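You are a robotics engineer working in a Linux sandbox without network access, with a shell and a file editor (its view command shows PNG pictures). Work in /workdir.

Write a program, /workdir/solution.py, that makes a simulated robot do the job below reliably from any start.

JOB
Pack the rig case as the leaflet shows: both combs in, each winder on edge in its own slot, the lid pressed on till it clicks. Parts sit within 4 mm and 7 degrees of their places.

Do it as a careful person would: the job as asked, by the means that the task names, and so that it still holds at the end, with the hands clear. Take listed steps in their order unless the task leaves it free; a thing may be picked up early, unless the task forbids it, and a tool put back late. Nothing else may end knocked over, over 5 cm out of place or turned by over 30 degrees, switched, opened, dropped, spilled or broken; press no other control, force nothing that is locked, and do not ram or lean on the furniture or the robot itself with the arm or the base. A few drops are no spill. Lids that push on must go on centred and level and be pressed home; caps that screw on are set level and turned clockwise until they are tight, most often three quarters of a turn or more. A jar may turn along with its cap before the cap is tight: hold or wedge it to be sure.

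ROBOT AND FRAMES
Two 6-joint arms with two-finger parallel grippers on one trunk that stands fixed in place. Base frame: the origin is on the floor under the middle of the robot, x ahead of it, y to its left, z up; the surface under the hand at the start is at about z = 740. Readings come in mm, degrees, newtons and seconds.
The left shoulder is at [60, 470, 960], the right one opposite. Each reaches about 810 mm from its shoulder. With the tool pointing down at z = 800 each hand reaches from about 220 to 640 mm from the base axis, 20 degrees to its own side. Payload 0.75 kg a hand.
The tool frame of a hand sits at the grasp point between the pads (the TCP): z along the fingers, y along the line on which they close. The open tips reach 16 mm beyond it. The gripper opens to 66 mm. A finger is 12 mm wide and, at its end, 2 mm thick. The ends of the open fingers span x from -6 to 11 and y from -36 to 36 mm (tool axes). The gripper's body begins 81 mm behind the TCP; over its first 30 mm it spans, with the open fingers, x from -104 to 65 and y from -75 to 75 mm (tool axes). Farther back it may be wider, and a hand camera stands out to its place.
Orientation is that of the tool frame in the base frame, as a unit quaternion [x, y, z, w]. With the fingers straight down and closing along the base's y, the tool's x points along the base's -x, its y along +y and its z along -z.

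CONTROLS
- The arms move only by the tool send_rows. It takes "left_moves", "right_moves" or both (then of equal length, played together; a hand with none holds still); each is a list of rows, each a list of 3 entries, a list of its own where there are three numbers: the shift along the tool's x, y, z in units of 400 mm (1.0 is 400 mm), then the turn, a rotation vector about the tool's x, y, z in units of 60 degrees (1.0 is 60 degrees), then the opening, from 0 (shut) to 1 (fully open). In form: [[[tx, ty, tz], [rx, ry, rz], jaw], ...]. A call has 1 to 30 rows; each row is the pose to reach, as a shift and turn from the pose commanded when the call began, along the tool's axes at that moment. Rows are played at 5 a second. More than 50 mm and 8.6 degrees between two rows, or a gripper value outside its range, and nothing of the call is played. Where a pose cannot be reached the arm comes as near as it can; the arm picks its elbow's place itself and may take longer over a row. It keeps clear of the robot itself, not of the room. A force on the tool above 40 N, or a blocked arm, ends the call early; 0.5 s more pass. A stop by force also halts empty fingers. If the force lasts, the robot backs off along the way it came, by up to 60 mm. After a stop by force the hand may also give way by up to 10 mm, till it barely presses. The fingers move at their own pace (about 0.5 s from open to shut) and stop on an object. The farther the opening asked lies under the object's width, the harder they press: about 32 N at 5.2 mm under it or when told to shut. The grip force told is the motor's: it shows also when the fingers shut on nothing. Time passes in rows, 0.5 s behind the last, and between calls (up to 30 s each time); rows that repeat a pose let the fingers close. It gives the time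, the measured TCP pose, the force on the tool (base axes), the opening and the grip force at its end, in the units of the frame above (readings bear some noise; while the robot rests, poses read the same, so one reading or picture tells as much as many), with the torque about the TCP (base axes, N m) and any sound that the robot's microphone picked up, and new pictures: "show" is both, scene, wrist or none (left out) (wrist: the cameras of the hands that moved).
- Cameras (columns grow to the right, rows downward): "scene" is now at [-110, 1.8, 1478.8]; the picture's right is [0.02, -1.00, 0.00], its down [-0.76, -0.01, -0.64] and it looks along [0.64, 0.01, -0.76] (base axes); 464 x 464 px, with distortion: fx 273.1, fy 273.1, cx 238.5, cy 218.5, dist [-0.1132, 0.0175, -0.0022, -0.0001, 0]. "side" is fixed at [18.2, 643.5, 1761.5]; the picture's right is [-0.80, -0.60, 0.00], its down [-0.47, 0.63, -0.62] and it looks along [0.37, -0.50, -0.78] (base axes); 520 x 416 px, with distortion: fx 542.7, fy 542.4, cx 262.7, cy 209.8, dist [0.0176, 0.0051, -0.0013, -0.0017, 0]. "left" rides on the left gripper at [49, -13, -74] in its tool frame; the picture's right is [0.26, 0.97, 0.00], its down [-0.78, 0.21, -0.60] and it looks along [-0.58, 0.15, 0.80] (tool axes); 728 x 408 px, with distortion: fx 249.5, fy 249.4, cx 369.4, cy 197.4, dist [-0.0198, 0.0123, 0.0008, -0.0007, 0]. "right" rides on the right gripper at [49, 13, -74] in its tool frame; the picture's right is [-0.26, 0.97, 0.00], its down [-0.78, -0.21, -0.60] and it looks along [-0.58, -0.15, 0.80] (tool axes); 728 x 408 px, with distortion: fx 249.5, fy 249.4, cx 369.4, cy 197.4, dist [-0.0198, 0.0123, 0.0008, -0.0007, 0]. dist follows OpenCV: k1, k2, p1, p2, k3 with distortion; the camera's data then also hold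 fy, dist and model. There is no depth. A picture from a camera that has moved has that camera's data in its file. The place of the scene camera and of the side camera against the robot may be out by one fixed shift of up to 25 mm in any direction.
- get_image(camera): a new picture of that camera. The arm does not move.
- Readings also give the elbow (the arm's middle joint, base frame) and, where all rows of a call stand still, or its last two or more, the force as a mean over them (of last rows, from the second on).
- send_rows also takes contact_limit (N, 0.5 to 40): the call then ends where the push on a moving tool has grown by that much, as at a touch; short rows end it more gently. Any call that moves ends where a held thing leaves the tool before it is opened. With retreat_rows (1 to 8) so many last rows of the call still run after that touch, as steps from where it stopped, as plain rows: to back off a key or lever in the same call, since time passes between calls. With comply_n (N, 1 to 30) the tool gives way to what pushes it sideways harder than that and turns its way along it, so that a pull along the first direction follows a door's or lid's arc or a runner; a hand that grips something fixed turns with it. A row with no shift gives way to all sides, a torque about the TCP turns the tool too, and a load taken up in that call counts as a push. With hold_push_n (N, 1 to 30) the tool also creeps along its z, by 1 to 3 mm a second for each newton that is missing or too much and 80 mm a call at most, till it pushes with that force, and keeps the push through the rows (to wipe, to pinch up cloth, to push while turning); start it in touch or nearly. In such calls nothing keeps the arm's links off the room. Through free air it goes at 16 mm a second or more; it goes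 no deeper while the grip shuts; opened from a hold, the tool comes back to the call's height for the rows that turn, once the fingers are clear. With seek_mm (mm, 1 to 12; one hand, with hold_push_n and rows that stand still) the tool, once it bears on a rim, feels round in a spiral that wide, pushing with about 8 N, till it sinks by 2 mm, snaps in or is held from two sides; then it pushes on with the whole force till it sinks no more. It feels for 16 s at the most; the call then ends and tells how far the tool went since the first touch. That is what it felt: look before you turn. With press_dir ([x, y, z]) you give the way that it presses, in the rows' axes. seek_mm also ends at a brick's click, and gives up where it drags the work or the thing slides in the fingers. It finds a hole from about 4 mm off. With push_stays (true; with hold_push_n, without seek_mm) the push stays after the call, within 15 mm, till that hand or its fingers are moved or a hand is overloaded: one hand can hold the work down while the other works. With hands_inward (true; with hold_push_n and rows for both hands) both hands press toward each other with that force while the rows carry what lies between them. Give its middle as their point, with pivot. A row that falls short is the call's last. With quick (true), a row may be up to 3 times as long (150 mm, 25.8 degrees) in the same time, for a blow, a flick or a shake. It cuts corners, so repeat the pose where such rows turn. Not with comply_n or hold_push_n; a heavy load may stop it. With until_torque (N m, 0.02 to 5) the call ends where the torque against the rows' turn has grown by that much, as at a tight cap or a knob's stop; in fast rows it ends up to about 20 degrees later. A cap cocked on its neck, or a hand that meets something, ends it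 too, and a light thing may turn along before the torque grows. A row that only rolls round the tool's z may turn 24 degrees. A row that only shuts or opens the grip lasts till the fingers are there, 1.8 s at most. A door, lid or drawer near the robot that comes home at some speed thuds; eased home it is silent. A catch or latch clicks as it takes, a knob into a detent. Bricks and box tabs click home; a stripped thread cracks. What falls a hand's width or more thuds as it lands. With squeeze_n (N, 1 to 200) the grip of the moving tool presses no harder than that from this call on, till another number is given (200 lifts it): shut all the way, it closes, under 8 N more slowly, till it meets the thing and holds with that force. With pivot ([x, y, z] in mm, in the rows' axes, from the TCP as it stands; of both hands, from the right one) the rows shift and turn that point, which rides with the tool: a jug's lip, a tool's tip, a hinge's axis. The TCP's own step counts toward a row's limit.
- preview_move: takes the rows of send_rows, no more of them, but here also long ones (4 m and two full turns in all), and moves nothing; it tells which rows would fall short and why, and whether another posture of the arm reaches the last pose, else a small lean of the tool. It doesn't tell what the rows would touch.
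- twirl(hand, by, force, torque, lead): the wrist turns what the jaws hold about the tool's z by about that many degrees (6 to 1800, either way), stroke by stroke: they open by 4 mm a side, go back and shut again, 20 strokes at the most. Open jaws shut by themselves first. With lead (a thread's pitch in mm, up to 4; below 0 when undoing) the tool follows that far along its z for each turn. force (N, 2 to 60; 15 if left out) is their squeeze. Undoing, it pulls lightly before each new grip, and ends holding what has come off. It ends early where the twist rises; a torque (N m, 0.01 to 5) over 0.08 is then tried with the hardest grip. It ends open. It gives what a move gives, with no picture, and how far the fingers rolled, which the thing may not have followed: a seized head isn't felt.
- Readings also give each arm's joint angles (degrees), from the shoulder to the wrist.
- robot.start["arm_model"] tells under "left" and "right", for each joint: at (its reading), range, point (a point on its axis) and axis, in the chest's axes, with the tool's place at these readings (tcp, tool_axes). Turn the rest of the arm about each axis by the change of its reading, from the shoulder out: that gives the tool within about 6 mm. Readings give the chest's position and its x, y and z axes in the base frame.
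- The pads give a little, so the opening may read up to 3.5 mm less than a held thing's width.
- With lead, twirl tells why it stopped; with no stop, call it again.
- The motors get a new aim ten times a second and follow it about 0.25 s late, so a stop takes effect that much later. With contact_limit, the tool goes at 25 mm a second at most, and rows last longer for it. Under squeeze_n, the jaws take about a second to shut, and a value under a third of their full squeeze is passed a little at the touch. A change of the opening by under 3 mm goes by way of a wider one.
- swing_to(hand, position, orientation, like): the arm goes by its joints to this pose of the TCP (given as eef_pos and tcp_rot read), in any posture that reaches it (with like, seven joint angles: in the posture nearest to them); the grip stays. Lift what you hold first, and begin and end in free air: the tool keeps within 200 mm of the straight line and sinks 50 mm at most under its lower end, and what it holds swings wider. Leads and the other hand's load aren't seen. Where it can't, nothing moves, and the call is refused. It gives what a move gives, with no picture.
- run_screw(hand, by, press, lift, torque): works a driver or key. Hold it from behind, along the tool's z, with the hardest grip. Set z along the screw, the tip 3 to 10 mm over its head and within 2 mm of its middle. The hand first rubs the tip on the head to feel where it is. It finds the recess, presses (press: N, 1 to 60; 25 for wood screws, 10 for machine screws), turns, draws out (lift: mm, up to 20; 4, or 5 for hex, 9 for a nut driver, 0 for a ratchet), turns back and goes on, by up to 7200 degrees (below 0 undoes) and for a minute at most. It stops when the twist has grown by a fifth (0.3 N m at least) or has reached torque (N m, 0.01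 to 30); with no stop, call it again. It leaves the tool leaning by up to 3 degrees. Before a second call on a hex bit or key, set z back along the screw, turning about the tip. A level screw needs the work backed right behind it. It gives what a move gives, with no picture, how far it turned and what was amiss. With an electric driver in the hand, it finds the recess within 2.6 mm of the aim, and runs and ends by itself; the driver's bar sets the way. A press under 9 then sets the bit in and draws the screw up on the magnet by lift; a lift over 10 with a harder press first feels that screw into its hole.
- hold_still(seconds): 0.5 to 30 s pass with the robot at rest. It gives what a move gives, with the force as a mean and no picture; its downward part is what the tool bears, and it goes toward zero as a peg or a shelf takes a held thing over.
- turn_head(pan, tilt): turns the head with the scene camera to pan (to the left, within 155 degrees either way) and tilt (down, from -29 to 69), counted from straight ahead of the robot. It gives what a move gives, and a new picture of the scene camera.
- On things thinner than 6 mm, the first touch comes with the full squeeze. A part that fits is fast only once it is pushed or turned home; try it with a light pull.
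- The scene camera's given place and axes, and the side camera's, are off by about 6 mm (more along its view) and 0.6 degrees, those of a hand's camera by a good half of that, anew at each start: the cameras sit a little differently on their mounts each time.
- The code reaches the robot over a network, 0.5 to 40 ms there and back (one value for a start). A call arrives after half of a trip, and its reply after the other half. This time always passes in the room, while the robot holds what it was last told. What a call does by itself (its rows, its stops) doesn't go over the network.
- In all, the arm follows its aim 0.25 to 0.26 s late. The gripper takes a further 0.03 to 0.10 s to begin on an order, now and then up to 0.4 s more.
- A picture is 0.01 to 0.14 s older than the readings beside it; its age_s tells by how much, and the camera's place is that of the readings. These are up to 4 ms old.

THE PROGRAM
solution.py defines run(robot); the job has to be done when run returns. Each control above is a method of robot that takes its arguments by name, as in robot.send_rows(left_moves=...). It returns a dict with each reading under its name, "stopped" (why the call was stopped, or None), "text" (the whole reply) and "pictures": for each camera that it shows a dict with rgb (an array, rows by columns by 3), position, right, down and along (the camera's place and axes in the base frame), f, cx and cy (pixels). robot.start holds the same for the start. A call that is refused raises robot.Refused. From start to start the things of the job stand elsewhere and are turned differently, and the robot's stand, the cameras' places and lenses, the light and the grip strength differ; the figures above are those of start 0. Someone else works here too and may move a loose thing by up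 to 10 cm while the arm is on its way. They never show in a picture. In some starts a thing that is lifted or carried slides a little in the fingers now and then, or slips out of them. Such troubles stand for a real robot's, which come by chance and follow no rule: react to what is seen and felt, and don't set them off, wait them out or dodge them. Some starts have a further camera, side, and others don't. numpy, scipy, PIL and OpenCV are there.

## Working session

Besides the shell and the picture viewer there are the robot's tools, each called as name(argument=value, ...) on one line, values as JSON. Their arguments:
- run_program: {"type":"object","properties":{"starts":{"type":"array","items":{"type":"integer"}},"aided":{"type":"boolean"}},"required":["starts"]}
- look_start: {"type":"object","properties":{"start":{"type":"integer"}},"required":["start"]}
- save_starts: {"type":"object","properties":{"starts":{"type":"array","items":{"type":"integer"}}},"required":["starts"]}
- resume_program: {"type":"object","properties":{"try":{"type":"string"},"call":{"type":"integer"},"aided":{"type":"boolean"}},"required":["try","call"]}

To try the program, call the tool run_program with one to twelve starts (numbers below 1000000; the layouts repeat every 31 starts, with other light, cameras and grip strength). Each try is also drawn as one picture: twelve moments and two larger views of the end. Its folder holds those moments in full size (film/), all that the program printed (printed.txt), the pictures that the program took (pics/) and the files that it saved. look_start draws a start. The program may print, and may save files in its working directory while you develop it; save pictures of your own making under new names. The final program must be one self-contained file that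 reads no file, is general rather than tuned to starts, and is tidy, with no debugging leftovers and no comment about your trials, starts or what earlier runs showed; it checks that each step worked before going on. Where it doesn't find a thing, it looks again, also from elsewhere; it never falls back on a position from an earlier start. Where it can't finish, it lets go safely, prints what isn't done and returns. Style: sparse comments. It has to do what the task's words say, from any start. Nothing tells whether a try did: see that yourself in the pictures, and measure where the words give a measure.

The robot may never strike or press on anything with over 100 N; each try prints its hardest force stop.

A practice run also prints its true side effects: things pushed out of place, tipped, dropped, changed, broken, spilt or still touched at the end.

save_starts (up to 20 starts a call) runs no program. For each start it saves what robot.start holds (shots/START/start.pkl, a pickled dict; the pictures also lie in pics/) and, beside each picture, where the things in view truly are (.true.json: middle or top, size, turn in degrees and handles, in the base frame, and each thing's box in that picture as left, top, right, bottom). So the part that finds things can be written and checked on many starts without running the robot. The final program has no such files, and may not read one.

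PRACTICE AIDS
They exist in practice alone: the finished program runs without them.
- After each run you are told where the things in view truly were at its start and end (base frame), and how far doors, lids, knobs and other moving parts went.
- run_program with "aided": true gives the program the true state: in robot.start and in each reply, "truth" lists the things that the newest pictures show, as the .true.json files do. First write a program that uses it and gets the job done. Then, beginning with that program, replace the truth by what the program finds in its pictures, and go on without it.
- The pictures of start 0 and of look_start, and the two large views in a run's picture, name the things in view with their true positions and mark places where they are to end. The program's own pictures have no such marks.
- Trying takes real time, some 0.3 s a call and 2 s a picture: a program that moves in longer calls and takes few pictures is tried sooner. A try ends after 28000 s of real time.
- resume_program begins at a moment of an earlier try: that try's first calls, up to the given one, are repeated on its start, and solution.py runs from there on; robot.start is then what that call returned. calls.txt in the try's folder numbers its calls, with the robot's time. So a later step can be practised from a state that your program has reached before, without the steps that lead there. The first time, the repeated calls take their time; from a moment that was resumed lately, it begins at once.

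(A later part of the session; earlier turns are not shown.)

```bash
cd /workdir && cat src/d_kit.py src/e_arm.py
```

```text
# ---------------------------------------------------------------- the kit

COLOURS = ('red', 'orange', 'yellow', 'green', 'blue')
TABLE_HEIGHT = 740.
TABLE_EDGE = -225.
BOARD_THICKNESS = 12.
BAY = {'long': 45.65, 'short': -68.85}
SLOT_PITCH = 26.
CASE_FLOOR, CASE_FLANGE, CASE_RIM = 4., 18., 24.
COMB_BASE = 3.
PLAY = np.array([1.3, 1.4, .15, .08 * DEG, .08 * DEG, .6 * DEG])
RIMS = {'comb': (20, 12), 'long': (17, 14), 'short': (14,), 'lid': (6,)}
SHEET = Shape([box((0, 2), (-210, 210), (0, 297), 'paper')], 2.)
SHEET_LEAN = pose(4 * EZ) @ turn(EY, 29)
STRIPES = {'long': (-134, -61), 'short': (-187, -143)}
FIRST_STRIPE, STRIPE_PITCH = 35., 15.4


def board_shape():
    """The board with its racks and stops; its origin lies under the middle of the case."""
    boxes = [box((TABLE_EDGE, 700), (-650, 750), (-40, -BOARD_THICKNESS), 'table'),
             box((-185, 135), (-390, 390), (-.4, 0), 'board'),
             box((-184.9, 134.9), (-389.9, 389.9), (-BOARD_THICKNESS, -.4), 'block')]
    for s in SIDES:
        boxes += [box((-25 + s * 155.3, -25 + s * 154.1), (-385.3, 385.3), (-.1, .02), 'line'),
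                  box((-180.3, 130.3), (s * 385.3, s * 384.1), (-.1, .02), 'line'),
                  box((-44.8, 44.8), (s * 116.6, s * 124.5), (0, 7.7), 'block')]
        boxes += [box((s * 73.5, s * 81.4), (y - 19.9, y + 19.9), (0, 7.7), 'block') for y in (-80, 80)]
        boxes += [box((x + 46 * k + s * 6.2, x + 46 * k + s * 13.7), (y - 21.8, y + 21.8), (0, 7.7), 'block')
                  for k in range(5) for x, y in ((-125, 312.5), (-91, 190.2))]
    return Shape(boxes)


def case_shape():
    boxes = [box((-70, 70), (-113, 113), (0, CASE_FLOOR), 'mat'), box((-71, 71), (-25, -22), (0, 20), 'case')]
    for s in SIDES:
        boxes += [box((s * 72.3, s * 70), (-115.2, 115.2), (0, CASE_RIM), 'case'),
                  box((-72.3, 72.3), (s * 115.2, s * 113), (0, CASE_RIM), 'case'),
                  box((s * 76.45, s * 71), (-119.5, 119.5), (15, 17.7), 'case'),
                  box((-76.45, 76.45), (s * 119.5, s * 114), (15, 17.7), 'case')]
        boxes += [box((s * 70, s * 64.05), (y + t * 15.5, y + t * 18.5), (1, 15.9), 'rib')
                  for t in SIDES for y in BAY.values()]
    return Shape(boxes)


def winder_shape(half, colour):
    rails = [box((-half, half), (-4.45, 4.45), (s * 15, s * 6.8), colour) for s in SIDES]
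    return Shape(rails + [box((3.3 - half, half - 3.3), (-4.45, 4.45), (-6.8, 6.8), colour)], 1.)


def comb_shape():
    ends = [-69.4] + [k * SLOT_PITCH + s * 5.55 for k in range(-2, 3) for s in SIDES] + [69.4]
    teeth = [box(ends[i:i + 2], (-14.85, 14.85), (-5.6, 8.2), 'comb') for i in range(0, 12, 2)]
    slots = [box(ends[i:i + 2], (-14.7, 14.7), (-5.7, -5.55), 'slot') for i in range(1, 11, 2)]
    return Shape(teeth + slots + [box((-69.4, 69.4), (-14.85, 14.85), (-8.5, -5.6), 'comb')], 1.)


def lid_shape():
    boxes = [box((s * 43.9, s * 34.7), (-4.5, 4.5), (-1.5, 15.5), 'blue') for s in SIDES]
    boxes += [box((-44.5, 44.5), (-5.75, 5.75), (15.5, 23.2), 'blue'),
              box((-119.8, 119.8), (-76.5, 76.5), (-25, -1.5), 'pane')]
    for s in SIDES:
        boxes += [box((-117.3, 117.3), (s * 74.05, s * 74), (-25, -5), 'pane'),
                  box((s * 117.35, s * 117.3), (-74, 74), (-25, -5), 'pane')]
    return Shape(boxes, 1.)


def leaflet_shape():
    """Steps that cover the leaning leaflet; the origin is the middle of its foot."""
    return Shape([box((12 * k, 200), (-212, 212), (0, 24 * (k + 1)), 'paper') for k in range(11)], 50.)


class Thing:
    """A loose part: x runs along it, z is up when it stands as it is packed."""

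    def __init__(self, kind, colour):
        self.kind, self.colour = kind, colour
        self.winder = kind in BAY
        self.name = f'{kind} {colour} winder' if self.winder else kind
        if self.winder:
            self.shape = winder_shape(64.64 if kind == 'long' else 41.2, colour)
        else:
            self.shape = {'comb': comb_shape, 'lid': lid_shape, 'case': case_shape}[kind]()
        self.half = -self.shape.extent[0]
        self.handle = self.shape.hi[2] if kind == 'lid' else self.half
        self.hull = lattice(*self.shape.extent, (8, 12, 50))
        painted = self.shape.paint == PAINT[colour]
        self.patch = lattice(self.shape.lo[painted].min(0), self.shape.hi[painted].max(0))
        self.pose = self.base = self.seat = None
        self.packed = False

    @property
    def body(self):
        return self.shape, self.pose

    @property
    def home(self):
        return self.base.pose @ self.seat if self.base else np.eye(4)

    @property
    def foot(self):
        return apply(self.pose, -self.half[2] * np.sign(self.pose[2, 2]) * EZ)

    def face(self, up=EZ):
        """Which long face looks most toward `up`, in quarter turns about x from the top."""
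        return int(np.argmax([(self.pose @ turn(EX, 90 * k))[:3, 2] @ up for k in range(4)]))

    def likes(self, T):
        """The poses in which the part looks as it does at T."""
        turns = [np.eye(4), turn(EZ, 180)] + [turn(EX, 180), turn(EY, 180)] * self.winder
        return T @ np.array(turns)

    def hinders(self, comb):
        """Whether this part lies in a loose comb or in its place."""
        if comb.packed or self.packed or self.pose is None:
            return False
        zones = [(comb.home, (5, 5, 25))] + [(comb.pose, 1)] * (comb.pose is not None)
        return any((abs(apply(inv(T) @ self.pose, self.hull)) < comb.half + margin).all(1).any() for T, margin in zones)

    def check_seat(self):
        """Notes and tells whether the part was last seen in its place."""
        self.packed = False
        if self.pose is not None and self.base.packed:
            self.pose = min(self.likes(self.pose), key=lambda like: apart(like, self.home)[1])
            mm, degrees = ([2.6, 3.2, 3.5], 4.5) if self.winder else (2.5, 2)
            self.packed = norm(gap(self.home, self.pose)[:3] / mm) < 1 and apart(self.pose, self.home)[1] < degrees
        return self.packed


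class Terrain:
    """A height map of bodies, one cell a millimetre."""

    CORNER, CELLS = np.array([-320, -620]), np.array([760, 1240])

    def __init__(self, bodies):
        heights = np.full(self.CELLS, -BOARD_THICKNESS, np.float32)
        boxes = [apply(T, lattice(lo, hi)) for shape, T in bodies for lo, hi in zip(shape.lo, shape.hi)]
        for corners in sorted(boxes, key=lambda c: c[:, 2].max()):
            hull = cv2.convexHull(np.round(corners[:, :2] - self.CORNER)[:, ::-1].astype(np.int32))
            cv2.fillConvexPoly(heights, hull, corners[:, 2].max())
        self.maps = {0: heights}

    def height(self, points, radius=0):
        if radius not in self.maps:
            self.maps[radius] = cv2.dilate(self.maps[0], disc(radius))
        cells = np.clip(points[..., :2] - self.CORNER + .5, 0, self.CELLS - 1).astype(int)
        return self.maps[radius][cells[..., 0], cells[..., 1]]

    def depth(self, points, radius, above=0.):
        """How deep the points reach into the terrain, were it wider by `radius` and higher by `above`."""
        return np.maximum((self.height(points, radius) + above - points[..., 2]).max(-1), 0)

    def crowding(self, tools, width):
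        """A cost for each tool pose that grows as the hand comes close to things."""
        fingers, housing = apply(tools, finger_points(width)), apply(tools, HOUSING_POINTS)
        return (4 * self.depth(fingers, 1) + .3 * np.minimum(self.depth(fingers, 4), 8)
                + 4 * self.depth(housing, 8, 6) + .15 * np.minimum(self.depth(housing, 16, 16), 20))


# ---------------------------------------------------------------- an arm

class Setback(Exception):
    """A step did not work; the part has to be looked at and tried anew."""


class Arm:
    """One arm: its readings, its last command, and a running estimate of where its tool truly is.

    The estimate's state is a shift (3), joint offsets (6), a twist of the tool (6) and a local rest (6)."""

    BODY_FRONT = 163.
    LOCAL = spread(.7, .15)
    JITTER = spread(.15, .05)
    SAG = np.array([0, 0, .25, 0, .05, 0]) * DEG
    FRICTION = np.array([.13, 1.3, .38, .14, .24, .22]) * DEG
    BOUNDS = np.array([[-120, -60, 26, -115, 13, -170], [120, 69, 160, 115, 120, 170]]) * DEG
    COMFORT = np.array([[-100, -40, 48, -85, 28, -160], [100, 61, 140, 85, 108, 160]]) * DEG

    def __init__(self, start, name):
        self.name = name
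        self.side = 1 if name == 'left' else -1
        self.kin = Kinematics(start['arm_model'][name], np.array(start['chest position'], float))
        self.read(start)
        self.aim, self.jaw, self.in_step = self.q.copy(), WIDE, False
        self.way = np.zeros(6)
        self.trim = np.zeros((2, 6))
        self.stand = np.eye(4)
        self.forget()
        self.mount = self.told_mount = inv(self.kin.forward(self.q)) @ View(start['pictures'][name]).pose
        self.mount_share, self.calibrated = 0., False
        self.load = self.grip = self.source = None
        self.mishaps = []

    def forget(self):
        deviations = np.r_[[15, 15, 5], np.array([1, .8, 1, 2, 2, 2]) * DEG, [.5] * 3, [.25 * DEG] * 3, np.zeros(6)]
        self.state, self.cov, self.anchor = np.zeros(21), np.diag(deviations ** 2), self.q.copy()
        self.cov[15:, 15:] = self.LOCAL

    def read(self, reply):
        q = self.kin.angles(reply[self.name + '_joint angles'])
        told = pose(reply[self.name + '_eef_pos'], Rotation.from_quat(reply[self.name + '_tcp_rot']).as_matrix())
        J, rounding = self.kin.jacobian(q), (.04 * DEG) ** 2
        rest = gap(self.kin.forward(q), told)
        self.q = q + rounding * J.T @ np.linalg.solve(rounding * J @ J.T + spread(.07, .05), rest)
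        self.width = reply[self.name + '_grip_width']
        self.force = np.array(reply[self.name + '_ft_force'])

    def memory(self, q):
        return np.exp(-norm((q - self.anchor) * [1, 1, 1, .5, .5, .3]) / (120 * DEG))

    def tool_at(self, q):
        x = self.state
        T = self.stand @ self.kin.forward(q + x[3:9]) @ pose(x[9:12], rot(x[12:15]))
        return nudged(shifted(T, x[:3]), x[15:] * self.memory(q))

    @property
    def tool(self):
        return self.tool_at(self.q)

    def rough_joints(self, tools):
        x = self.state
        return self.kin.inverse(inv(self.stand) @ pose(-x[:3]) @ tools @ inv(pose(x[9:12], rot(x[12:15])))) - x[3:9]

    def joints(self, tool):
        """The readings at which the tool truly has this pose."""
        q = self.rough_joints(tool)
        if not np.isnan(q).any():
            q = self.rough_joints(nudged(tool, -self.state[15:] * self.memory(q)))
        if not ((q > self.BOUNDS[0] - 6 * DEG) & (q < self.BOUNDS[1] + 4 * DEG)).all():
            raise Setback('out of reach')
        return q

    def strain(self, tools):
        """A cost for each tool pose: near the ends of the arm's range, the robot's body, or an earlier mishap."""
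        q = self.rough_joints(tools)
        used = np.nan_to_num((q[..., None, :] - self.COMFORT) / (self.BOUNDS - self.COMFORT), nan=2).clip(0)
        room = apply(inv(shifted(self.stand, self.state[:3])) @ tools, HAND_CORNERS)[..., 0].min(-1) - self.BODY_FRONT
        cost = np.where(used < 1, 4 * used ** 2, np.inf).sum((-1, -2))
        cost += np.where(room > 0, 10 * (1 - room / 20).clip(0) ** 2, np.inf)
        return cost + sum(3 * np.exp(-(norm(np.nan_to_num(q) - mishap) / (20 * DEG)) ** 2) for mishap in self.mishaps)

    def leanings(self, point):
        """Frames at a point, turned all round and leaning more and more toward this arm."""
        sideways = unit(np.cross(point - apply(self.stand, self.kin.shoulder), EZ))
        return np.array([pose(point) @ turn(sideways, lean) @ turn(EZ, yaw)
                         for lean in range(0, 61, 10) for yaw in range(0, 360, 20)])

    def camera_prior(self, doubt):
        """Brings the estimate to the present posture; gives the camera's pose, its sensitivity and its covariance."""
        keep = self.memory(self.q)
        fade = np.r_[np.ones(15), np.full(6, keep)]
        self.state, self.cov, self.anchor = self.state * fade, self.cov * np.outer(fade, fade), self.q.copy()
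        self.cov[15:, 15:] += (1 - keep ** 2 + doubt) * self.LOCAL
        tool, J = self.tool, self.kin.jacobian(self.q + self.state[3:9])
        camera = tool @ self.mount
        L = lever(camera[:3, 3] - tool[:3, 3])
        H = L @ np.c_[np.eye(6, 3), twice(self.stand) @ J, twice(tool), np.eye(6)]
        return camera, H, H @ self.cov @ H.T + L @ self.JITTER @ L.T

    def absorb(self, H, prior, fit):
        """Takes in a fit of the camera against the fixed scene."""
        blend = self.cov @ H.T @ np.linalg.inv(np.eye(6) + fit.info @ prior)
        self.state = self.state - blend @ fit.pull
        cov = self.cov - blend @ fit.info @ H @ self.cov
        self.cov = (cov + cov.T) / 2

    def find_mount(self, view):
        """Places the camera on the hand by the outline of the fingers, if this picture shows it best so far."""
        view.pose = self.told_mount
        fit = view.fit(finger_edges(self.width).moved, view.pose[:3, 3], spread([2.8, 2.8, 4.8], .25, view.pose))
        if fit.share > max(self.mount_share, .6):
            mount = inv(fit.motion) @ view.pose
            if norm(gap(mount, self.mount)) > 1:
                self.forget()
            self.mount, self.mount_share = mount, fit.share

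    def lag(self, q, way):
        """How far the joints rest from their command after last turning `way` (-1 to 1 each)."""
        lag = self.SAG - way * self.FRICTION + (1 - way) / 2 * self.trim[0] + (1 + way) / 2 * self.trim[1]
        reach = self.kin.upper * np.sin(q[1] + self.kin.bend) + self.kin.fore * np.sin(q[1] + q[2])
        lag[1] += .003 * DEG * reach
        return lag

    def astray(self, aim):
        """Whether the joints rest farther from a command than sag, friction and the push on the tool explain."""
        excess = (abs(self.q - aim - self.lag(self.q, np.zeros(6))) - self.FRICTION).clip(0)
        return norm(excess) > (3 + .1 * abs(self.force[2])) * DEG

    def aims(self, path):
        """Commands, a row each, that make the readings follow a path in spite of sag and friction."""
        aims, before = [self.aim], self.q
        for q in path:
            self.way = np.clip(self.way + (q - before) / (self.FRICTION * .04 + .015 * DEG), -1, 1)
            aim = np.clip(q - self.lag(q, self.way), *(self.kin.limits + [.3 * DEG, -.3 * DEG]).T)
            aims += list(np.linspace(aims[-1], aim, int(self.strides(aims[-1], aim)) + 2)[1:])
            before = q
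        return aims[1:]

    def shift_for(self, offset, point):
        """The shift of the command that moves a point of the hand by `offset`, given the joints' play."""
        J, offset = self.kin.jacobian(self.aim), offset @ self.stand[:3, :3]
        effect = (lever((point - self.tool[:3, 3]) @ self.stand[:3, :3]) @ J)[:3]
        extra = lattice((-4, -4, -4), (4, 4, 2), (.25, .25, 1))
        lead = self.way * self.FRICTION + (offset + extra) @ np.linalg.inv(J)[:, :3].T
        miss = (lead - np.clip(lead, -self.FRICTION, self.FRICTION)) @ effect.T - offset
        return offset + extra[np.argmin(miss ** 2 @ [1, 1, .15] + extra ** 2 @ [.015, .015, .03])]

    def learn_lag(self, before, gain):
        turned = (self.q - before) * self.way
        surprise = np.clip(self.q - self.aim - self.lag(self.q, self.way), -.6 * DEG, .6 * DEG)
        for j in np.flatnonzero((abs(self.way) > .8) & (turned > -.05 * DEG)):
            k = int(self.way[j] > 0)
            self.trim[k, j] = np.clip(self.trim[k, j] + gain * surprise[j], -DEG, DEG)

    def rows(self, aims):
        start = inv(self.kin.forward(self.aim))
        steps = [start @ self.kin.forward(q) for q in aims]
        return [[np.round(T[:3, 3] / 400, 7).tolist(), np.round(rotvec(T) / (60 * DEG), 7).tolist(), self.jaw / WIDE]
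                for T in steps]

    def strides(self, a, b):
        """The length of a move between two postures, in longest rows."""
        twist = self.kin.jacobian((a + b) / 2) @ (b - a)
        return max(norm(twist[:3]) / 48, norm(twist[3:]) / (8.3 * DEG), abs(b - a).max() / (12 * DEG))

    def paced(self, postures, pace):
        """A path from here through the postures at up to `pace` strides a row, easing in and out."""
        postures = np.array([self.q, *postures])
        marks = np.cumsum([0] + [self.strides(a, b) + 1e-6 for a, b in zip(postures, postures[1:])])
        count = np.arange(1, marks[-1] / pace + 3)
        speed = np.minimum(np.minimum(count, count[::-1]) / 3, 1)
        at = np.cumsum(speed) / speed.sum() * marks[-1]
        return list(np.transpose([np.interp(at, marks, joint) for joint in postures.T]))

    def line(self, start, end):
        twist = gap(start, end)
        steps = int(norm(twist[:3]) / 6 + norm(twist[3:]) / (3 * DEG)) + 1
        return [self.joints(nudged(start, twist * (k + 1) / steps)) for k in range(steps)]

    def outline(self):
        """Points of the hand and of its load, in the tool's frame."""
        load = [apply(self.grip, self.load.hull)] if self.load else []
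        return np.vstack([finger_points(self.width), HOUSING_POINTS, *load])
```

```bash
cd /workdir && cat src/f_cell.py
```

```text
# ---------------------------------------------------------------- moving and looking

class Cell:
    """The robot and what it knows of the table, in the frame of the board."""

    PARK = np.array([0, 0, 88, 0, 75, 0]) * DEG

    def __init__(self, robot):
        self.robot = robot
        self.arms = [Arm(robot.start, name) for name in ('left', 'right')]
        self.board, self.case = (board_shape(), np.eye(4)), Thing('case', 'case')
        self.case.pose, self.case.packed = np.eye(4), True
        self.leaflet = None
        self.combs = [Thing('comb', 'comb') for _ in BAY]
        self.winders = [Thing(kind, colour) for kind in BAY for colour in COLOURS]
        self.lid = Thing('lid', 'blue')
        self.things = self.combs + self.winders + [self.lid]
        self.parked = set()
        self.clicked = False

    def other(self, arm):
        return self.arms[arm is self.arms[0]]

    def bodies(self, *without):
        return [self.board] + [t.body for t in [self.case] + self.things if t.pose is not None and t not in without]

    def terrain(self, *without):
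        return Terrain(self.bodies(*without, *(arm.load for arm in self.arms)) + [self.leaflet])

    def call(self, control, **arguments):
        try:
            reply = control(**arguments)
        except self.robot.Refused as refusal:
            raise Setback(str(refusal)) from refusal
        self.clicked |= any(sound in str(reply.get('heard')) for sound in ('snap', 'click'))
        for arm in self.arms:
            arm.read(reply)
            if arm.load:
                arm.load.pose = arm.tool @ arm.grip
        return reply

    def conclude(self, arm, reply, aim):
        trouble = reply['stopped'] or arm.astray(aim) and 'the arm fell short'
        arm.aim = arm.q.copy() if trouble else aim
        arm.in_step &= not trouble and 'out of reach' not in reply['text']
        for hand in self.arms:
            if hand.load and hand.width < 4:
                hand.load.pose = None
                hand.load, trouble = None, 'slipped out of the fingers'
        if trouble:
            raise Setback(trouble)

    def swing(self, arm, q):
        """Moves by an absolute order, after which the commanded pose is known exactly."""
        T, arm.way = arm.kin.forward(q), np.sign(q - arm.q)
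        reply = self.call(self.robot.swing_to, hand=arm.name, position=T[:3, 3].tolist(),
                          orientation=Rotation.from_matrix(T[:3, :3]).as_quat().tolist())
        arm.in_step = True
        self.conclude(arm, reply, q)

    def play(self, arm, aims, **options):
        for chunk in np.array_split(aims, (len(aims) + 20) // 21):
            reply = self.call(self.robot.send_rows, **{arm.name + '_moves': arm.rows(chunk)}, **options)
            self.conclude(arm, reply, chunk[-1])
        return reply

    def move(self, arm, postures, pace=.8):
        before = arm.q
        self.play(arm, arm.aims(arm.paced(postures, pace)))
        arm.learn_lag(before, .25)

    def glide(self, arm, *tools, pace=.25):
        """Moves the tool through these poses along straight lines."""
        self.move(arm, [q for a, b in zip((arm.tool, *tools), tools) for q in arm.line(a, b)], pace)

    def shift(self, arm, shifts):
        """Shifts the command without turning it; the arm follows such rows more exactly."""
        aim, q, start = arm.aim, arm.q, arm.kin.forward(arm.aim)
        aims = arm.kin.inverse(np.array([shifted(start, offset) for offset in shifts]))
        if not (aims[:, 1] < arm.kin.limits[1, 1]).all():
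            raise Setback('out of reach')
        self.play(arm, aims)
        asked, turned = arm.aim - aim, arm.q - q
        arm.way = np.clip(arm.way + (asked - turned) / arm.FRICTION + turned * (asked * turned > 0) / (.1 * DEG), -1, 1)

    def nudge(self, arm, offset, point):
        rows = int(np.clip(norm(offset) / 2, 2, 10))
        self.shift(arm, np.linspace(0, arm.shift_for(np.asarray(offset), point), rows + 1)[1:])

    def roll(self, arm, angle):
        """Turns the last joint alone, taking up its play."""
        play, arm.way[5] = (np.sign(angle) - arm.way[5]) * arm.FRICTION[5], np.sign(angle)
        self.play(arm, [arm.aim + np.eye(6)[5] * (angle + play)])

    def wiggle(self, arm, radius, sink):
        phase = np.arange(1, 21) / 20
        size = radius * np.minimum(phase / .75, (1 - phase) / .25)
        self.shift(arm, np.c_[size * np.cos(21 * phase), size * np.sin(21 * phase), -sink * phase])

    def set_jaw(self, arm, width):
        arm.jaw = float(np.clip(width, 0, WIDE))
        self.play(arm, [arm.aim])

    def withdraw(self, arm, height=45):
        """Draws the open fingers up in their own plane."""
        across = arm.tool[:3, 1]
        self.glide(arm, shifted(arm.tool, height * unit(EZ - across * across[2])), pace=.3)

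    def travel(self, arm, goal):
        """Moves by the joints to a posture, on the flattest arc that clears the table's things."""
        if not arm.in_step:
            self.swing(arm, arm.q - np.array([0, 4, 0, 0, 0, 0]) * DEG)
        terrain, outline = self.terrain(), arm.outline()
        share = np.linspace(0, 1, int(np.clip(2 * arm.strides(arm.q, goal), 4, 24)))[:, None]
        arcs = []
        for height in (0, 2, 5, 9, 14, 20):
            bump = np.sin(np.pi * share).clip(0) ** .7 * height * DEG * np.array([0, -1.5, 1, 0, .3, 0])
            path = arm.q + share * (goal - arm.q) + bump
            depth = terrain.depth(apply(np.array([arm.tool_at(q) for q in path]), outline), 16, 20)
            arcs.append((10 * (depth - np.interp(share[:, 0], (0, 1), depth[[0, -1]])).max() + height, path))
        self.move(arm, cheapest(arcs)[1][1:])

    def park(self, arm):
        if arm not in self.parked:
            self.travel(arm, np.r_[self.PARK[:5], np.clip(arm.q[5], -2, 2)])
            self.parked.add(arm)

    def transit(self, arm, tool):
        """Brings the tool over the table; the other arm makes way unless it holds something."""
        goal = arm.joints(tool)
        if not self.other(arm).load:
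            self.park(self.other(arm))
        self.parked.discard(arm)
        self.travel(arm, goal)

    def inspect(self, target, distance, arms, spent=(), toward=EZ):
        """Looks at a point from as near `toward` as is handy, and from none of the places `spent`."""
        terrain, options = self.terrain(), []
        for arm in arms:
            eyes = arm.leanings(target) @ pose(distance * EZ)
            tools = eyes @ DOWN @ turn(EY, 16) @ pose(-arm.mount[:3, 3])
            way = np.nan_to_num(abs(arm.rough_joints(tools) - arm.q)).max(1)
            cost = arm.strain(tools) + 16 * (1 - eyes[:, :3, 2] @ toward) + way / 2 + (arm in self.parked)
            cost += terrain.depth(apply(tools, arm.outline()), 16, 30)
            cost += sum(4 * np.exp(-(norm(eyes[:, :3, 3] - place) / 60) ** 2) for place in spent)
            options.append((cost.min(), arm, tools[cost.argmin()]))
        cost, arm, tool = cheapest(options)
        if cost > 40:
            raise Setback('no view of that place')
        arm.jaw = WIDE
        self.transit(arm, tool)
        return self.look(arm)

    def look(self, arm):
        """Takes a picture with the hand's camera and corrects the arm's estimate by it."""
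        view = View(self.play(arm, [arm.aim], show='wrist')['pictures'][arm.name])
        if not arm.calibrated:
            arm.find_mount(view)
        view.pose = arm.tool @ arm.mount
        for hand in self.arms:
            for hull in finger_hulls(hand.width) + list(HAND_CORNERS.reshape(-1, 8, 3)) * (hand is not arm):
                view.hide(apply(hand.tool, hull))
        fixed, loose = self.bodies()[:2], self.bodies()[2:]
        for doubt in (0, 30):
            view.pose, H, prior = arm.camera_prior(doubt)
            fit = view.locate(fixed, loose, prior, wide=np.trace(prior) > 6)
            view.located = fit.share > .55 and fit.matched > 40
            if view.located:
                arm.absorb(H, prior, fit)
                break
        view.pose = arm.tool @ arm.mount
        if arm.load:
            arm.load.pose = arm.tool @ arm.grip
        return view

    def follow(self, view, thing, cov, rivals=(), least=.5):
        """Corrects a part's pose by a picture, also trying the poses `rivals`; tells whether the part was there."""
        others = self.bodies(thing)

        def best(fit, poses):
            return max([fit] + [view.track((thing.shape, T), others, cov) for T in poses],
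                       key=lambda rival: rival.evidence * (1.2 if rival is fit else 1))

        fit = best(view.track(thing.body, others, cov), rivals)
        if thing.colour in COLOURS:
            offset, unexplained = view.slide(thing, fit.pose, others)
            if unexplained > (15 if thing.winder else 30):
                return False
            if norm(offset) > 3:
                fit = view.track((thing.shape, fit.pose @ pose(offset)), others, cov)
        elif thing.kind == 'comb' and not thing.packed and all(thing is not arm.load for arm in self.arms):
            if view.belies(thing, fit.pose):
                fit = view.track((thing.shape, fit.pose @ turn(EX, 180)), others, cov)
            if fit.share < .85 and view.sees(apply(fit.pose, thing.patch)).mean() > .7:
                fit = best(fit, [fit.pose @ pose(side * SLOT_PITCH * EX) for side in SIDES])
        found = fit.share > least and fit.matched > 20
        if found:
            thing.pose = fit.pose
        return found

    def follow_case(self, view):
        """Corrects the case and the combs in it, within the play that their stops leave them."""
        for thing in [self.case] + [comb for comb in self.combs if comb.packed]:
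            self.follow(view, thing, np.diag((.6 * PLAY) ** 2))
            thing.pose = nudged(thing.home, np.clip(gap(thing.home, thing.pose), -PLAY, PLAY))

    def confirm(self, view, thing):
        """Tells whether a picture shows the part right down in its place."""
        play = ([2, .7, .2], [.5, .3, 1]) if thing.winder else ([.6, .6, .2], [.1, .1, .4])
        fit = view.track((thing.shape, thing.home), self.bodies(thing), spread(*play, thing.home))
        note('confirm %s %d %.2f' % (thing.name, fit.matched, fit.share))
        if fit.share > .7 and fit.matched > 30:
            thing.pose = fit.pose
            return thing.check_seat()
        return False

    def follow_load(self, arm, view, rivals=()):
        """Corrects where the load sits; a winder held by its faces can only slide and swivel in the pads' plane."""
        thing, pad = arm.load, arm.tool @ pose(PAD + .2 * arm.side * EY)
        snug = spread([2, .3, 2], [.8, 3, 1], pad)
        attempts = [(snug, .5), (9 * snug, .6), (snug, .33)]
        if thing.winder and arm.width < 15:
            held = inv(pad) @ thing.pose
            held = pose(R=rot(np.cross(held[:3, 1], EY) * np.sign(held[1, 1]))) @ held
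            held[1, 3] = 0
            thing.pose = pad @ held
            rivals = [pad @ turn(EY, 10 * side) @ held for side in SIDES]
            attempts[0] = spread([3.5, .14, 3.5], [.45, 6, .35], pad), .33
        L = lever(gap(pad, thing.pose)[:3])
        if not any(self.follow(view, thing, L @ cov @ L.T, rivals, least) for cov, least in attempts):
            raise Setback('not seen in the hand')
        arm.grip = inv(arm.tool) @ thing.pose
```

```bash
cd /workdir && cat src/g_find.py
```

```text
# ---------------------------------------------------------------- finding things

def sight_board(view, bodies):
    """Matches a plan of the board to a picture laid flat; gives the board's pose and the match."""
    level, step, size = TABLE_HEIGHT + BOARD_THICKNESS, 6, 261
    origin = np.array([500., 0, level])
    ground = np.c_[(lattice((0, 0), (size - 1, size - 1), 1) - size // 2) * step, np.zeros(size * size)]
    flat = cv2.remap(view.features, view.project(ground + origin).reshape(size, size, 2).astype(np.float32), None,
                     cv2.INTER_LINEAR, borderMode=cv2.BORDER_REPLICATE)
    corner, eye = np.array([-210., -414, 0]), 5000 * EZ
    points = np.c_[lattice(corner[:2], (162, 414), step), np.zeros(63 * 139)]
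    plan = LOOKS[cast(eye, unit(points - eye), bodies)[1]].reshape(63, 139, 3)
    gain, best = np.float32([1, 1.5, 1.5]), (-1, None)
    for yaw in range(-60, 61, 2):
        turned = cv2.warpAffine(flat.clip([3.5, -.1, -.1], [6, .3, .6]).astype(np.float32),
                                cv2.getRotationMatrix2D((size // 2, size // 2), -yaw, 1), (size, size),
                                borderMode=cv2.BORDER_REPLICATE)
        _, match, _, (column, row) = cv2.minMaxLoc(cv2.matchTemplate(turned * gain, plan * gain, cv2.TM_CCOEFF_NORMED))
        if match > best[0]:
            best = match, pose(origin) @ turn(EZ, yaw) @ pose(ground[row * size + column] - corner)
    return best


class Chart:
    """A picture laid flat just above the board; for each paint a cell is unknown (0), without it (1) or with it (2)."""

    STEP, LEVEL = 2, 10.
    GRID = np.moveaxis(np.mgrid[-320:380:STEP, -540:580:STEP], 0, -1) @ np.eye(2, 3) + LEVEL * EZ

    def __init__(self, view):
        self.view, self.eye = view, view.pose[:3, 3]
        pixels = view.project(self.GRID)
        clear = view.sees(self.GRID) & (unit(self.eye - self.GRID)[..., 2] > .5)
        looks = cv2.remap(view.features, pixels.astype(np.float32), None, cv2.INTER_LINEAR)
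        x, y = self.GRID[..., 0], self.GRID[..., 1]
        board = (abs(x + 25) < 160) & (abs(y) < 390)
        bare = clear & board & ((abs(x) > 85) | (abs(y) > 130)) & (norm(looks[..., 1:]) < .25)
        looks -= np.median(looks[bare], 0) if bare.sum() > 200 else LOOKS[PAINT['board']]
        masks = colour_masks(looks)
        known = clear & ~np.any(list(masks.values()), 0)
        pale, light = norm(looks[..., 1:]) < .18, np.where(clear, looks[..., 0], 1)
        masks['comb'] = pale & (light > .14) & (cv2.morphologyEx(light, cv2.MORPH_TOPHAT, np.ones((21, 21))) > .22)
        masks['paper'] = pale & ~board
        self.cells = {}
        for paint, mask in masks.items():
            mask = cv2.morphologyEx((mask & clear).astype(np.uint8), cv2.MORPH_OPEN, disc(1))
            mask = cv2.morphologyEx(mask, cv2.MORPH_CLOSE, disc(5 if paint == 'comb' else 3))
            self.cells[paint] = np.where(mask, 2, known).astype(np.uint8)

    def blobs(self, paint):
        count, labels, stats, _ = cv2.connectedComponentsWithStats(self.cells[paint] // 2)
        return [self.GRID[labels == k] for k in range(1, count) if stats[k, cv2.CC_STAT_AREA] > 60]

    def at_height(self, points, z):
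        return self.eye + (points - self.eye) * (z - self.eye[2]) / np.minimum(points[..., 2:] - self.eye[2], -10)

    def outline(self, corners):
        return (self.at_height(corners, self.LEVEL) - self.GRID[0, 0])[:, :2] / self.STEP

    def erase(self, paint, corners):
        hull = cv2.convexHull(np.round(self.outline(corners))[:, ::-1].astype(np.int32))
        cv2.polylines(self.cells[paint], [hull], True, 0, 3)
        cv2.fillConvexPoly(self.cells[paint], hull, 0)

    def tally(self, paint, corners):
        """Counts the cells of each kind in the rim around a convex body's outline, and within it."""
        outline = self.outline(corners)
        (top, left), (bottom, right) = np.maximum([outline.min(0) - 7, outline.max(0) + 9], 0).astype(int)
        window = self.cells[paint][top:bottom, left:right]
        if not window.size:
            return np.zeros((2, 3))
        zones = np.zeros(window.shape, np.uint8)
        hull = cv2.convexHull(((outline - (top, left))[:, ::-1] * 8).astype(np.int32))
        cv2.polylines(zones, [hull], True, 3, 13, shift=3)
        cv2.fillConvexPoly(zones, hull, 6, shift=3)
        return np.bincount((zones + window).ravel(), minlength=9).reshape(3, 3)[1:]


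def overlap(charts, paint, corners):
    """How well a convex body's outlines agree with the patches of its paint, 0 to 1."""
    rim, within = sum(chart.tally(paint, corners) for chart in charts)
    return within[2] / (within @ [.03, 1, 1] + rim[2] + 10)


def fit_outline(charts, paint, corners, T, scales):
    """Moves a convex body, by about `scales` (a twist), till its outlines agree best."""
    free = np.diag(scales)[np.flatnonzero(scales)]
    result = optimize.minimize(lambda z: .002 * z @ z - overlap(charts, paint, apply(nudged(T, z @ free), corners)),
                               np.zeros(len(free)), method='Nelder-Mead',
                               options=dict(initial_simplex=np.eye(len(free) + 1, len(free), -1), xatol=.1, fatol=.005))
    return -result.fun, nudged(T, result.x @ free)


def guesses(charts, thing, terrain):
    """The poses in which the part could have made the patches of its colour, by places, the likeliest first."""
    found, seeds = [], []
    for chart in charts:
        for blob in chart.blobs(thing.colour):
            _, sizes, axes = np.linalg.svd(blob - blob.mean(0), full_matrices=False)
            spare = sizes[0] * np.sqrt(3 / len(blob)) - thing.patch[:, 0].max()
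            for middle in [blob.mean(0) + k * spare * axes[0] for k in (SIDES if spare > 35 else [0])]:
                if all(norm(middle - other) > 18 or abs(axes[0] @ axis) < .95 for other, axis in seeds):
                    seeds.append((middle, axes[0]))
                    found += stances(charts, chart, thing, terrain, middle, axes[0])
    places, scales = [], np.r_[5, 5, 4, np.array([7, 7, 5]) * DEG]
    found.sort(key=lambda guess: -guess[0])
    while found and len(places) < 4:
        here = [guess for guess in found if apart(guess[1], found[0][1])[0] < 25]
        found = [guess for guess in found if apart(guess[1], here[0][1])[0] >= 25]
        firsts = {abs(T[2, 2]) > .5: (T, near) for _, T, near in reversed(here)}
        scores, poses = zip(*(fit_outline(near, thing.colour, thing.patch, T, scales) for T, near in firsts.values()))
        places.append((max(scores), poses))
    return [poses for score, poses in sorted(places, key=lambda place: -place[0]) if score > .35]


def stances(charts, chart, thing, terrain, middle, direction):
    around = middle + lattice((-30, -30, 0), (30, 30, 0))
    near = [other for other in charts if other is chart or other.tally(thing.colour, around)[1, 1:].sum() > 300]
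    for roll in (0, 90) if thing.kind != 'lid' else (0,):
        T = turn(EZ, heading(direction)) @ turn(EX, roll)
        hull = apply(T, thing.hull)
        T[:3, 3] = chart.at_height(middle, np.median(terrain.height(middle + hull)) - hull[:, 2].min())
        yield *fit_outline(near, thing.colour, thing.patch, T, [10, 10, 0, 0, 0, 10 * DEG]), near


def overviews(cell):
    """Looks at the whole board with the head, one way after another; yields each chart and the base's pose by it."""
    for arm in cell.arms:
        cell.park(arm)
    for pan, tilt in ((0, 48), (-25, 52), (25, 52), (0, 35)):
        view = View(cell.call(cell.robot.turn_head, pan=pan, tilt=tilt)['pictures']['scene'], 2000., 1.7)
        camera, fixed = view.pose, cell.bodies()[:2]
        view.pose = inv(sight_board(view, fixed)[1]) @ camera
        L = lever(view.pose[:3, 3])
        fit = view.locate(fixed, cell.bodies()[2:], L @ spread([8, 8, 12], [1, 1, 1.5]) @ L.T)
        if fit.share > .5 and fit.matched > 300:
            view.pose, board = fit.pose, camera @ inv(fit.pose)
            board = pose((*board[:2, 3], TABLE_HEIGHT + BOARD_THICKNESS)) @ turn(EZ, rotvec(board)[2] / DEG)
            yield Chart(view), inv(board)
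    raise Setback('the kit board or its leaflet is not in sight')


def find_leaflet(cell, chart):
    """Places the leaflet by its white sheet; tells whether the chart shows it."""
    corners, found = apply(SHEET_LEAN, lattice(*SHEET.extent)), [(.6, None)]
    for blob in chart.blobs('paper'):
        front = blob[blob[:, 0] <= np.percentile(blob[:, 0], 40)]
        foot = chart.at_height(np.r_[np.percentile(front[:, 0], 12), np.median(front, 0)[1:]], -BOARD_THICKNESS)
        found.append(fit_outline([chart], 'paper', corners, pose(foot), [20, 20, 0, 0, 0, 10 * DEG]))
    foot = max(found, key=lambda guess: guess[0])[1]
    if foot is not None:
        fit = chart.view.track((SHEET, foot @ SHEET_LEAN), cell.bodies(), spread([6, 6, .5], [.2, .5, 2], foot))
        cell.leaflet = leaflet_shape(), fit.pose @ inv(SHEET_LEAN)
    return foot is not None


def read_stripes(view, sheet):
    """The colours of the stripes in the leaflet's picture from above, nearest first; None if one is not clear."""
    order = {}
    for kind, (a, b) in STRIPES.items():
        stripes = lattice((0, a, -5), (0, b, 5), 1) + np.outer(FIRST_STRIPE + STRIPE_PITCH * np.arange(5), EZ)[:, None]
        pixels = view.project(apply(sheet, stripes))
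        masks = colour_masks(1.5 * cv2.remap(view.features, pixels.astype(np.float32), None, cv2.INTER_LINEAR))
        votes = np.transpose([(masks[colour] & view.shows(pixels)).mean(1) for colour in COLOURS])
        order[kind] = [COLOURS[k] for k in votes.argmax(1)]
        if len(set(order[kind])) < 5 or (votes.max(1) < .6 * votes.sum(1) + .02).any():
            return None
    return order


def read_leaflet(cell):
    sheet, spent = cell.leaflet[1] @ SHEET_LEAN, []
    panel = apply(sheet, (0, np.mean(list(STRIPES.values())), FIRST_STRIPE + 2 * STRIPE_PITCH))
    for distance in (230, 190, 270, 170):
        with contextlib.suppress(Setback):
            view = cell.inspect(panel, distance, cell.arms, spent, unit(EZ - sheet[:3, 0] * 2))
            spent.append(view.pose[:3, 3])
            fit = view.track((SHEET, sheet), cell.bodies(), spread([6, 6, .5], [.2, .5, 2]))
            order = read_stripes(view, fit.pose)
            note('leaflet %s' % order)
            if order:
                return order
    raise Setback('the leaflet cannot be read')


def closeness(view, thing, T):
    """About how many pixels a picture gives a millimetre of the part, less as more of it is hidden."""
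    return view.sees(apply(T, thing.patch)).mean() ** 2 * view.focal[0] / norm(T[:3, 3] - view.pose[:3, 3])


def seen_closely(charts, thing, T):
    return any(closeness(chart.view, thing, T) > .6 for chart in charts)


def prove(cell, charts, thing, T):
    """Fits a guess to the closest pictures; gives how well it agrees (0 to 1), on how many points, and the pose."""
    charts = sorted(charts, key=lambda chart: -closeness(chart.view, thing, T))[:3]
    cov, matched, shown = spread([4, 3, 3], [2 if thing.kind == 'lid' else 9, 3, 2], T), 0, 10
    for chart in charts + charts[:1]:
        fit = chart.view.track((thing.shape, T), cell.bodies(thing), cov)
        matched, shown = matched + fit.matched, shown + fit.shown
        if fit.share > .5:
            T, cov = fit.pose, fit.cov + spread(.4, .4)
    return matched / shown * overlap(charts, thing.colour, apply(T, thing.patch)) ** .5, matched, T


def identify(cell, charts, thing, poses):
    """The best of these poses, if any is good; a comb's outline does not tell which way its teeth point."""
    poses = [T for T in poses if seen_closely(charts, thing, T)]
    score, _, T = max([(0, 0, None)] + [prove(cell, charts, thing, T) for T in poses], key=lambda proof: proof[0])
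    if thing.kind == 'comb' and score > .2:
        score, _, T = max((prove(cell, charts, thing, T @ turn(EX, roll)) for roll in range(0, 360, 30)),
                          key=lambda proof: proof[0] ** 2 * proof[1])
    note('identify %s %.2f' % (thing.name, score))
    return T if score > (.55 if thing.winder else .45) else None


def search(cell, charts, thing):
    """Looks for a part wherever its colour shows, and then all over the board."""
    terrain, visited = Terrain(cell.bodies(cell.lid)), []
    twins = [twin for twin in cell.things if twin.colour == thing.colour]
    known = [apply(twin.pose, twin.patch) for twin in twins if twin.pose is not None]
    known.append(apply(cell.leaflet[1] @ SHEET_LEAN, lattice(*SHEET.extent)))
    for _ in range(14):
        for chart, corners in itertools.product(charts, known):
            chart.erase(thing.colour, corners)
        guessed = guesses(charts, thing, terrain)
        if visited or guessed and seen_closely(charts, thing, guessed[0][0]):
            thing.pose = identify(cell, charts, thing, sum(guessed, ()))
        places = [(poses[0][:3, 3], 2) for poses in guessed]
        places += [(p, 1) for p in lattice((-150, -330, 0), (90, 330, 0), 240)]
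        places = [p for p, looks in places if sum(norm(p - q) < 50 for q in visited) < looks]
        if thing.pose is not None or not places:
            return
        visited.append(places[0])
        with contextlib.suppress(Setback):
            charts.append(Chart(cell.inspect(places[0], 210, cell.arms, [chart.eye for chart in charts])))


def strike_missing(cell, chart, *sure):
    """Forgets the loose parts that the chart shows not to be where they were; tells if there were any."""
    missing = []
    for thing in cell.things:
        if thing.pose is not None and not thing.packed and thing not in sure:
            _, without, painted = chart.tally(thing.colour, apply(thing.pose, thing.patch))[1]
            if without > 1.5 * painted + 30:
                note('missing %s %d %d' % (thing.name, without, painted))
                missing.append(thing)
                thing.pose = None
    return bool(missing)


def take_stock(cell, charts=None):
    """Finds the parts whose place is not known; larger ones first, as they hide smaller twins."""
    charts = charts or [next(overviews(cell))[0]]
    strike_missing(cell, charts[0])
    for thing in sorted(cell.things, key=lambda thing: -thing.half[0]):
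        if thing.pose is None:
            search(cell, charts, thing)
            thing.check_seat()


def audit(cell, things):
    """Looks at these parts, from several sides if need be; tells whether they all sit in their places."""
    spent, doubtful = [], list(things)
    for suspect in things:
        for distance in (170, 150, 190):
            if suspect in doubtful:
                view = cell.inspect(suspect.home[:3, 3], distance, cell.arms, spent, unit(EZ - EX))
                spent = spent[-2:] + [view.pose[:3, 3]]
                cell.follow_case(view)
                doubtful = [t for t in doubtful if not (closeness(view, t, t.home) > .7 and cell.confirm(view, t))]
        if suspect in doubtful:
            if not cell.follow(view, suspect, spread([3, 3, 4], 4)):
                suspect.pose = None
            suspect.check_seat()
    return all(thing.packed for thing in things)
```

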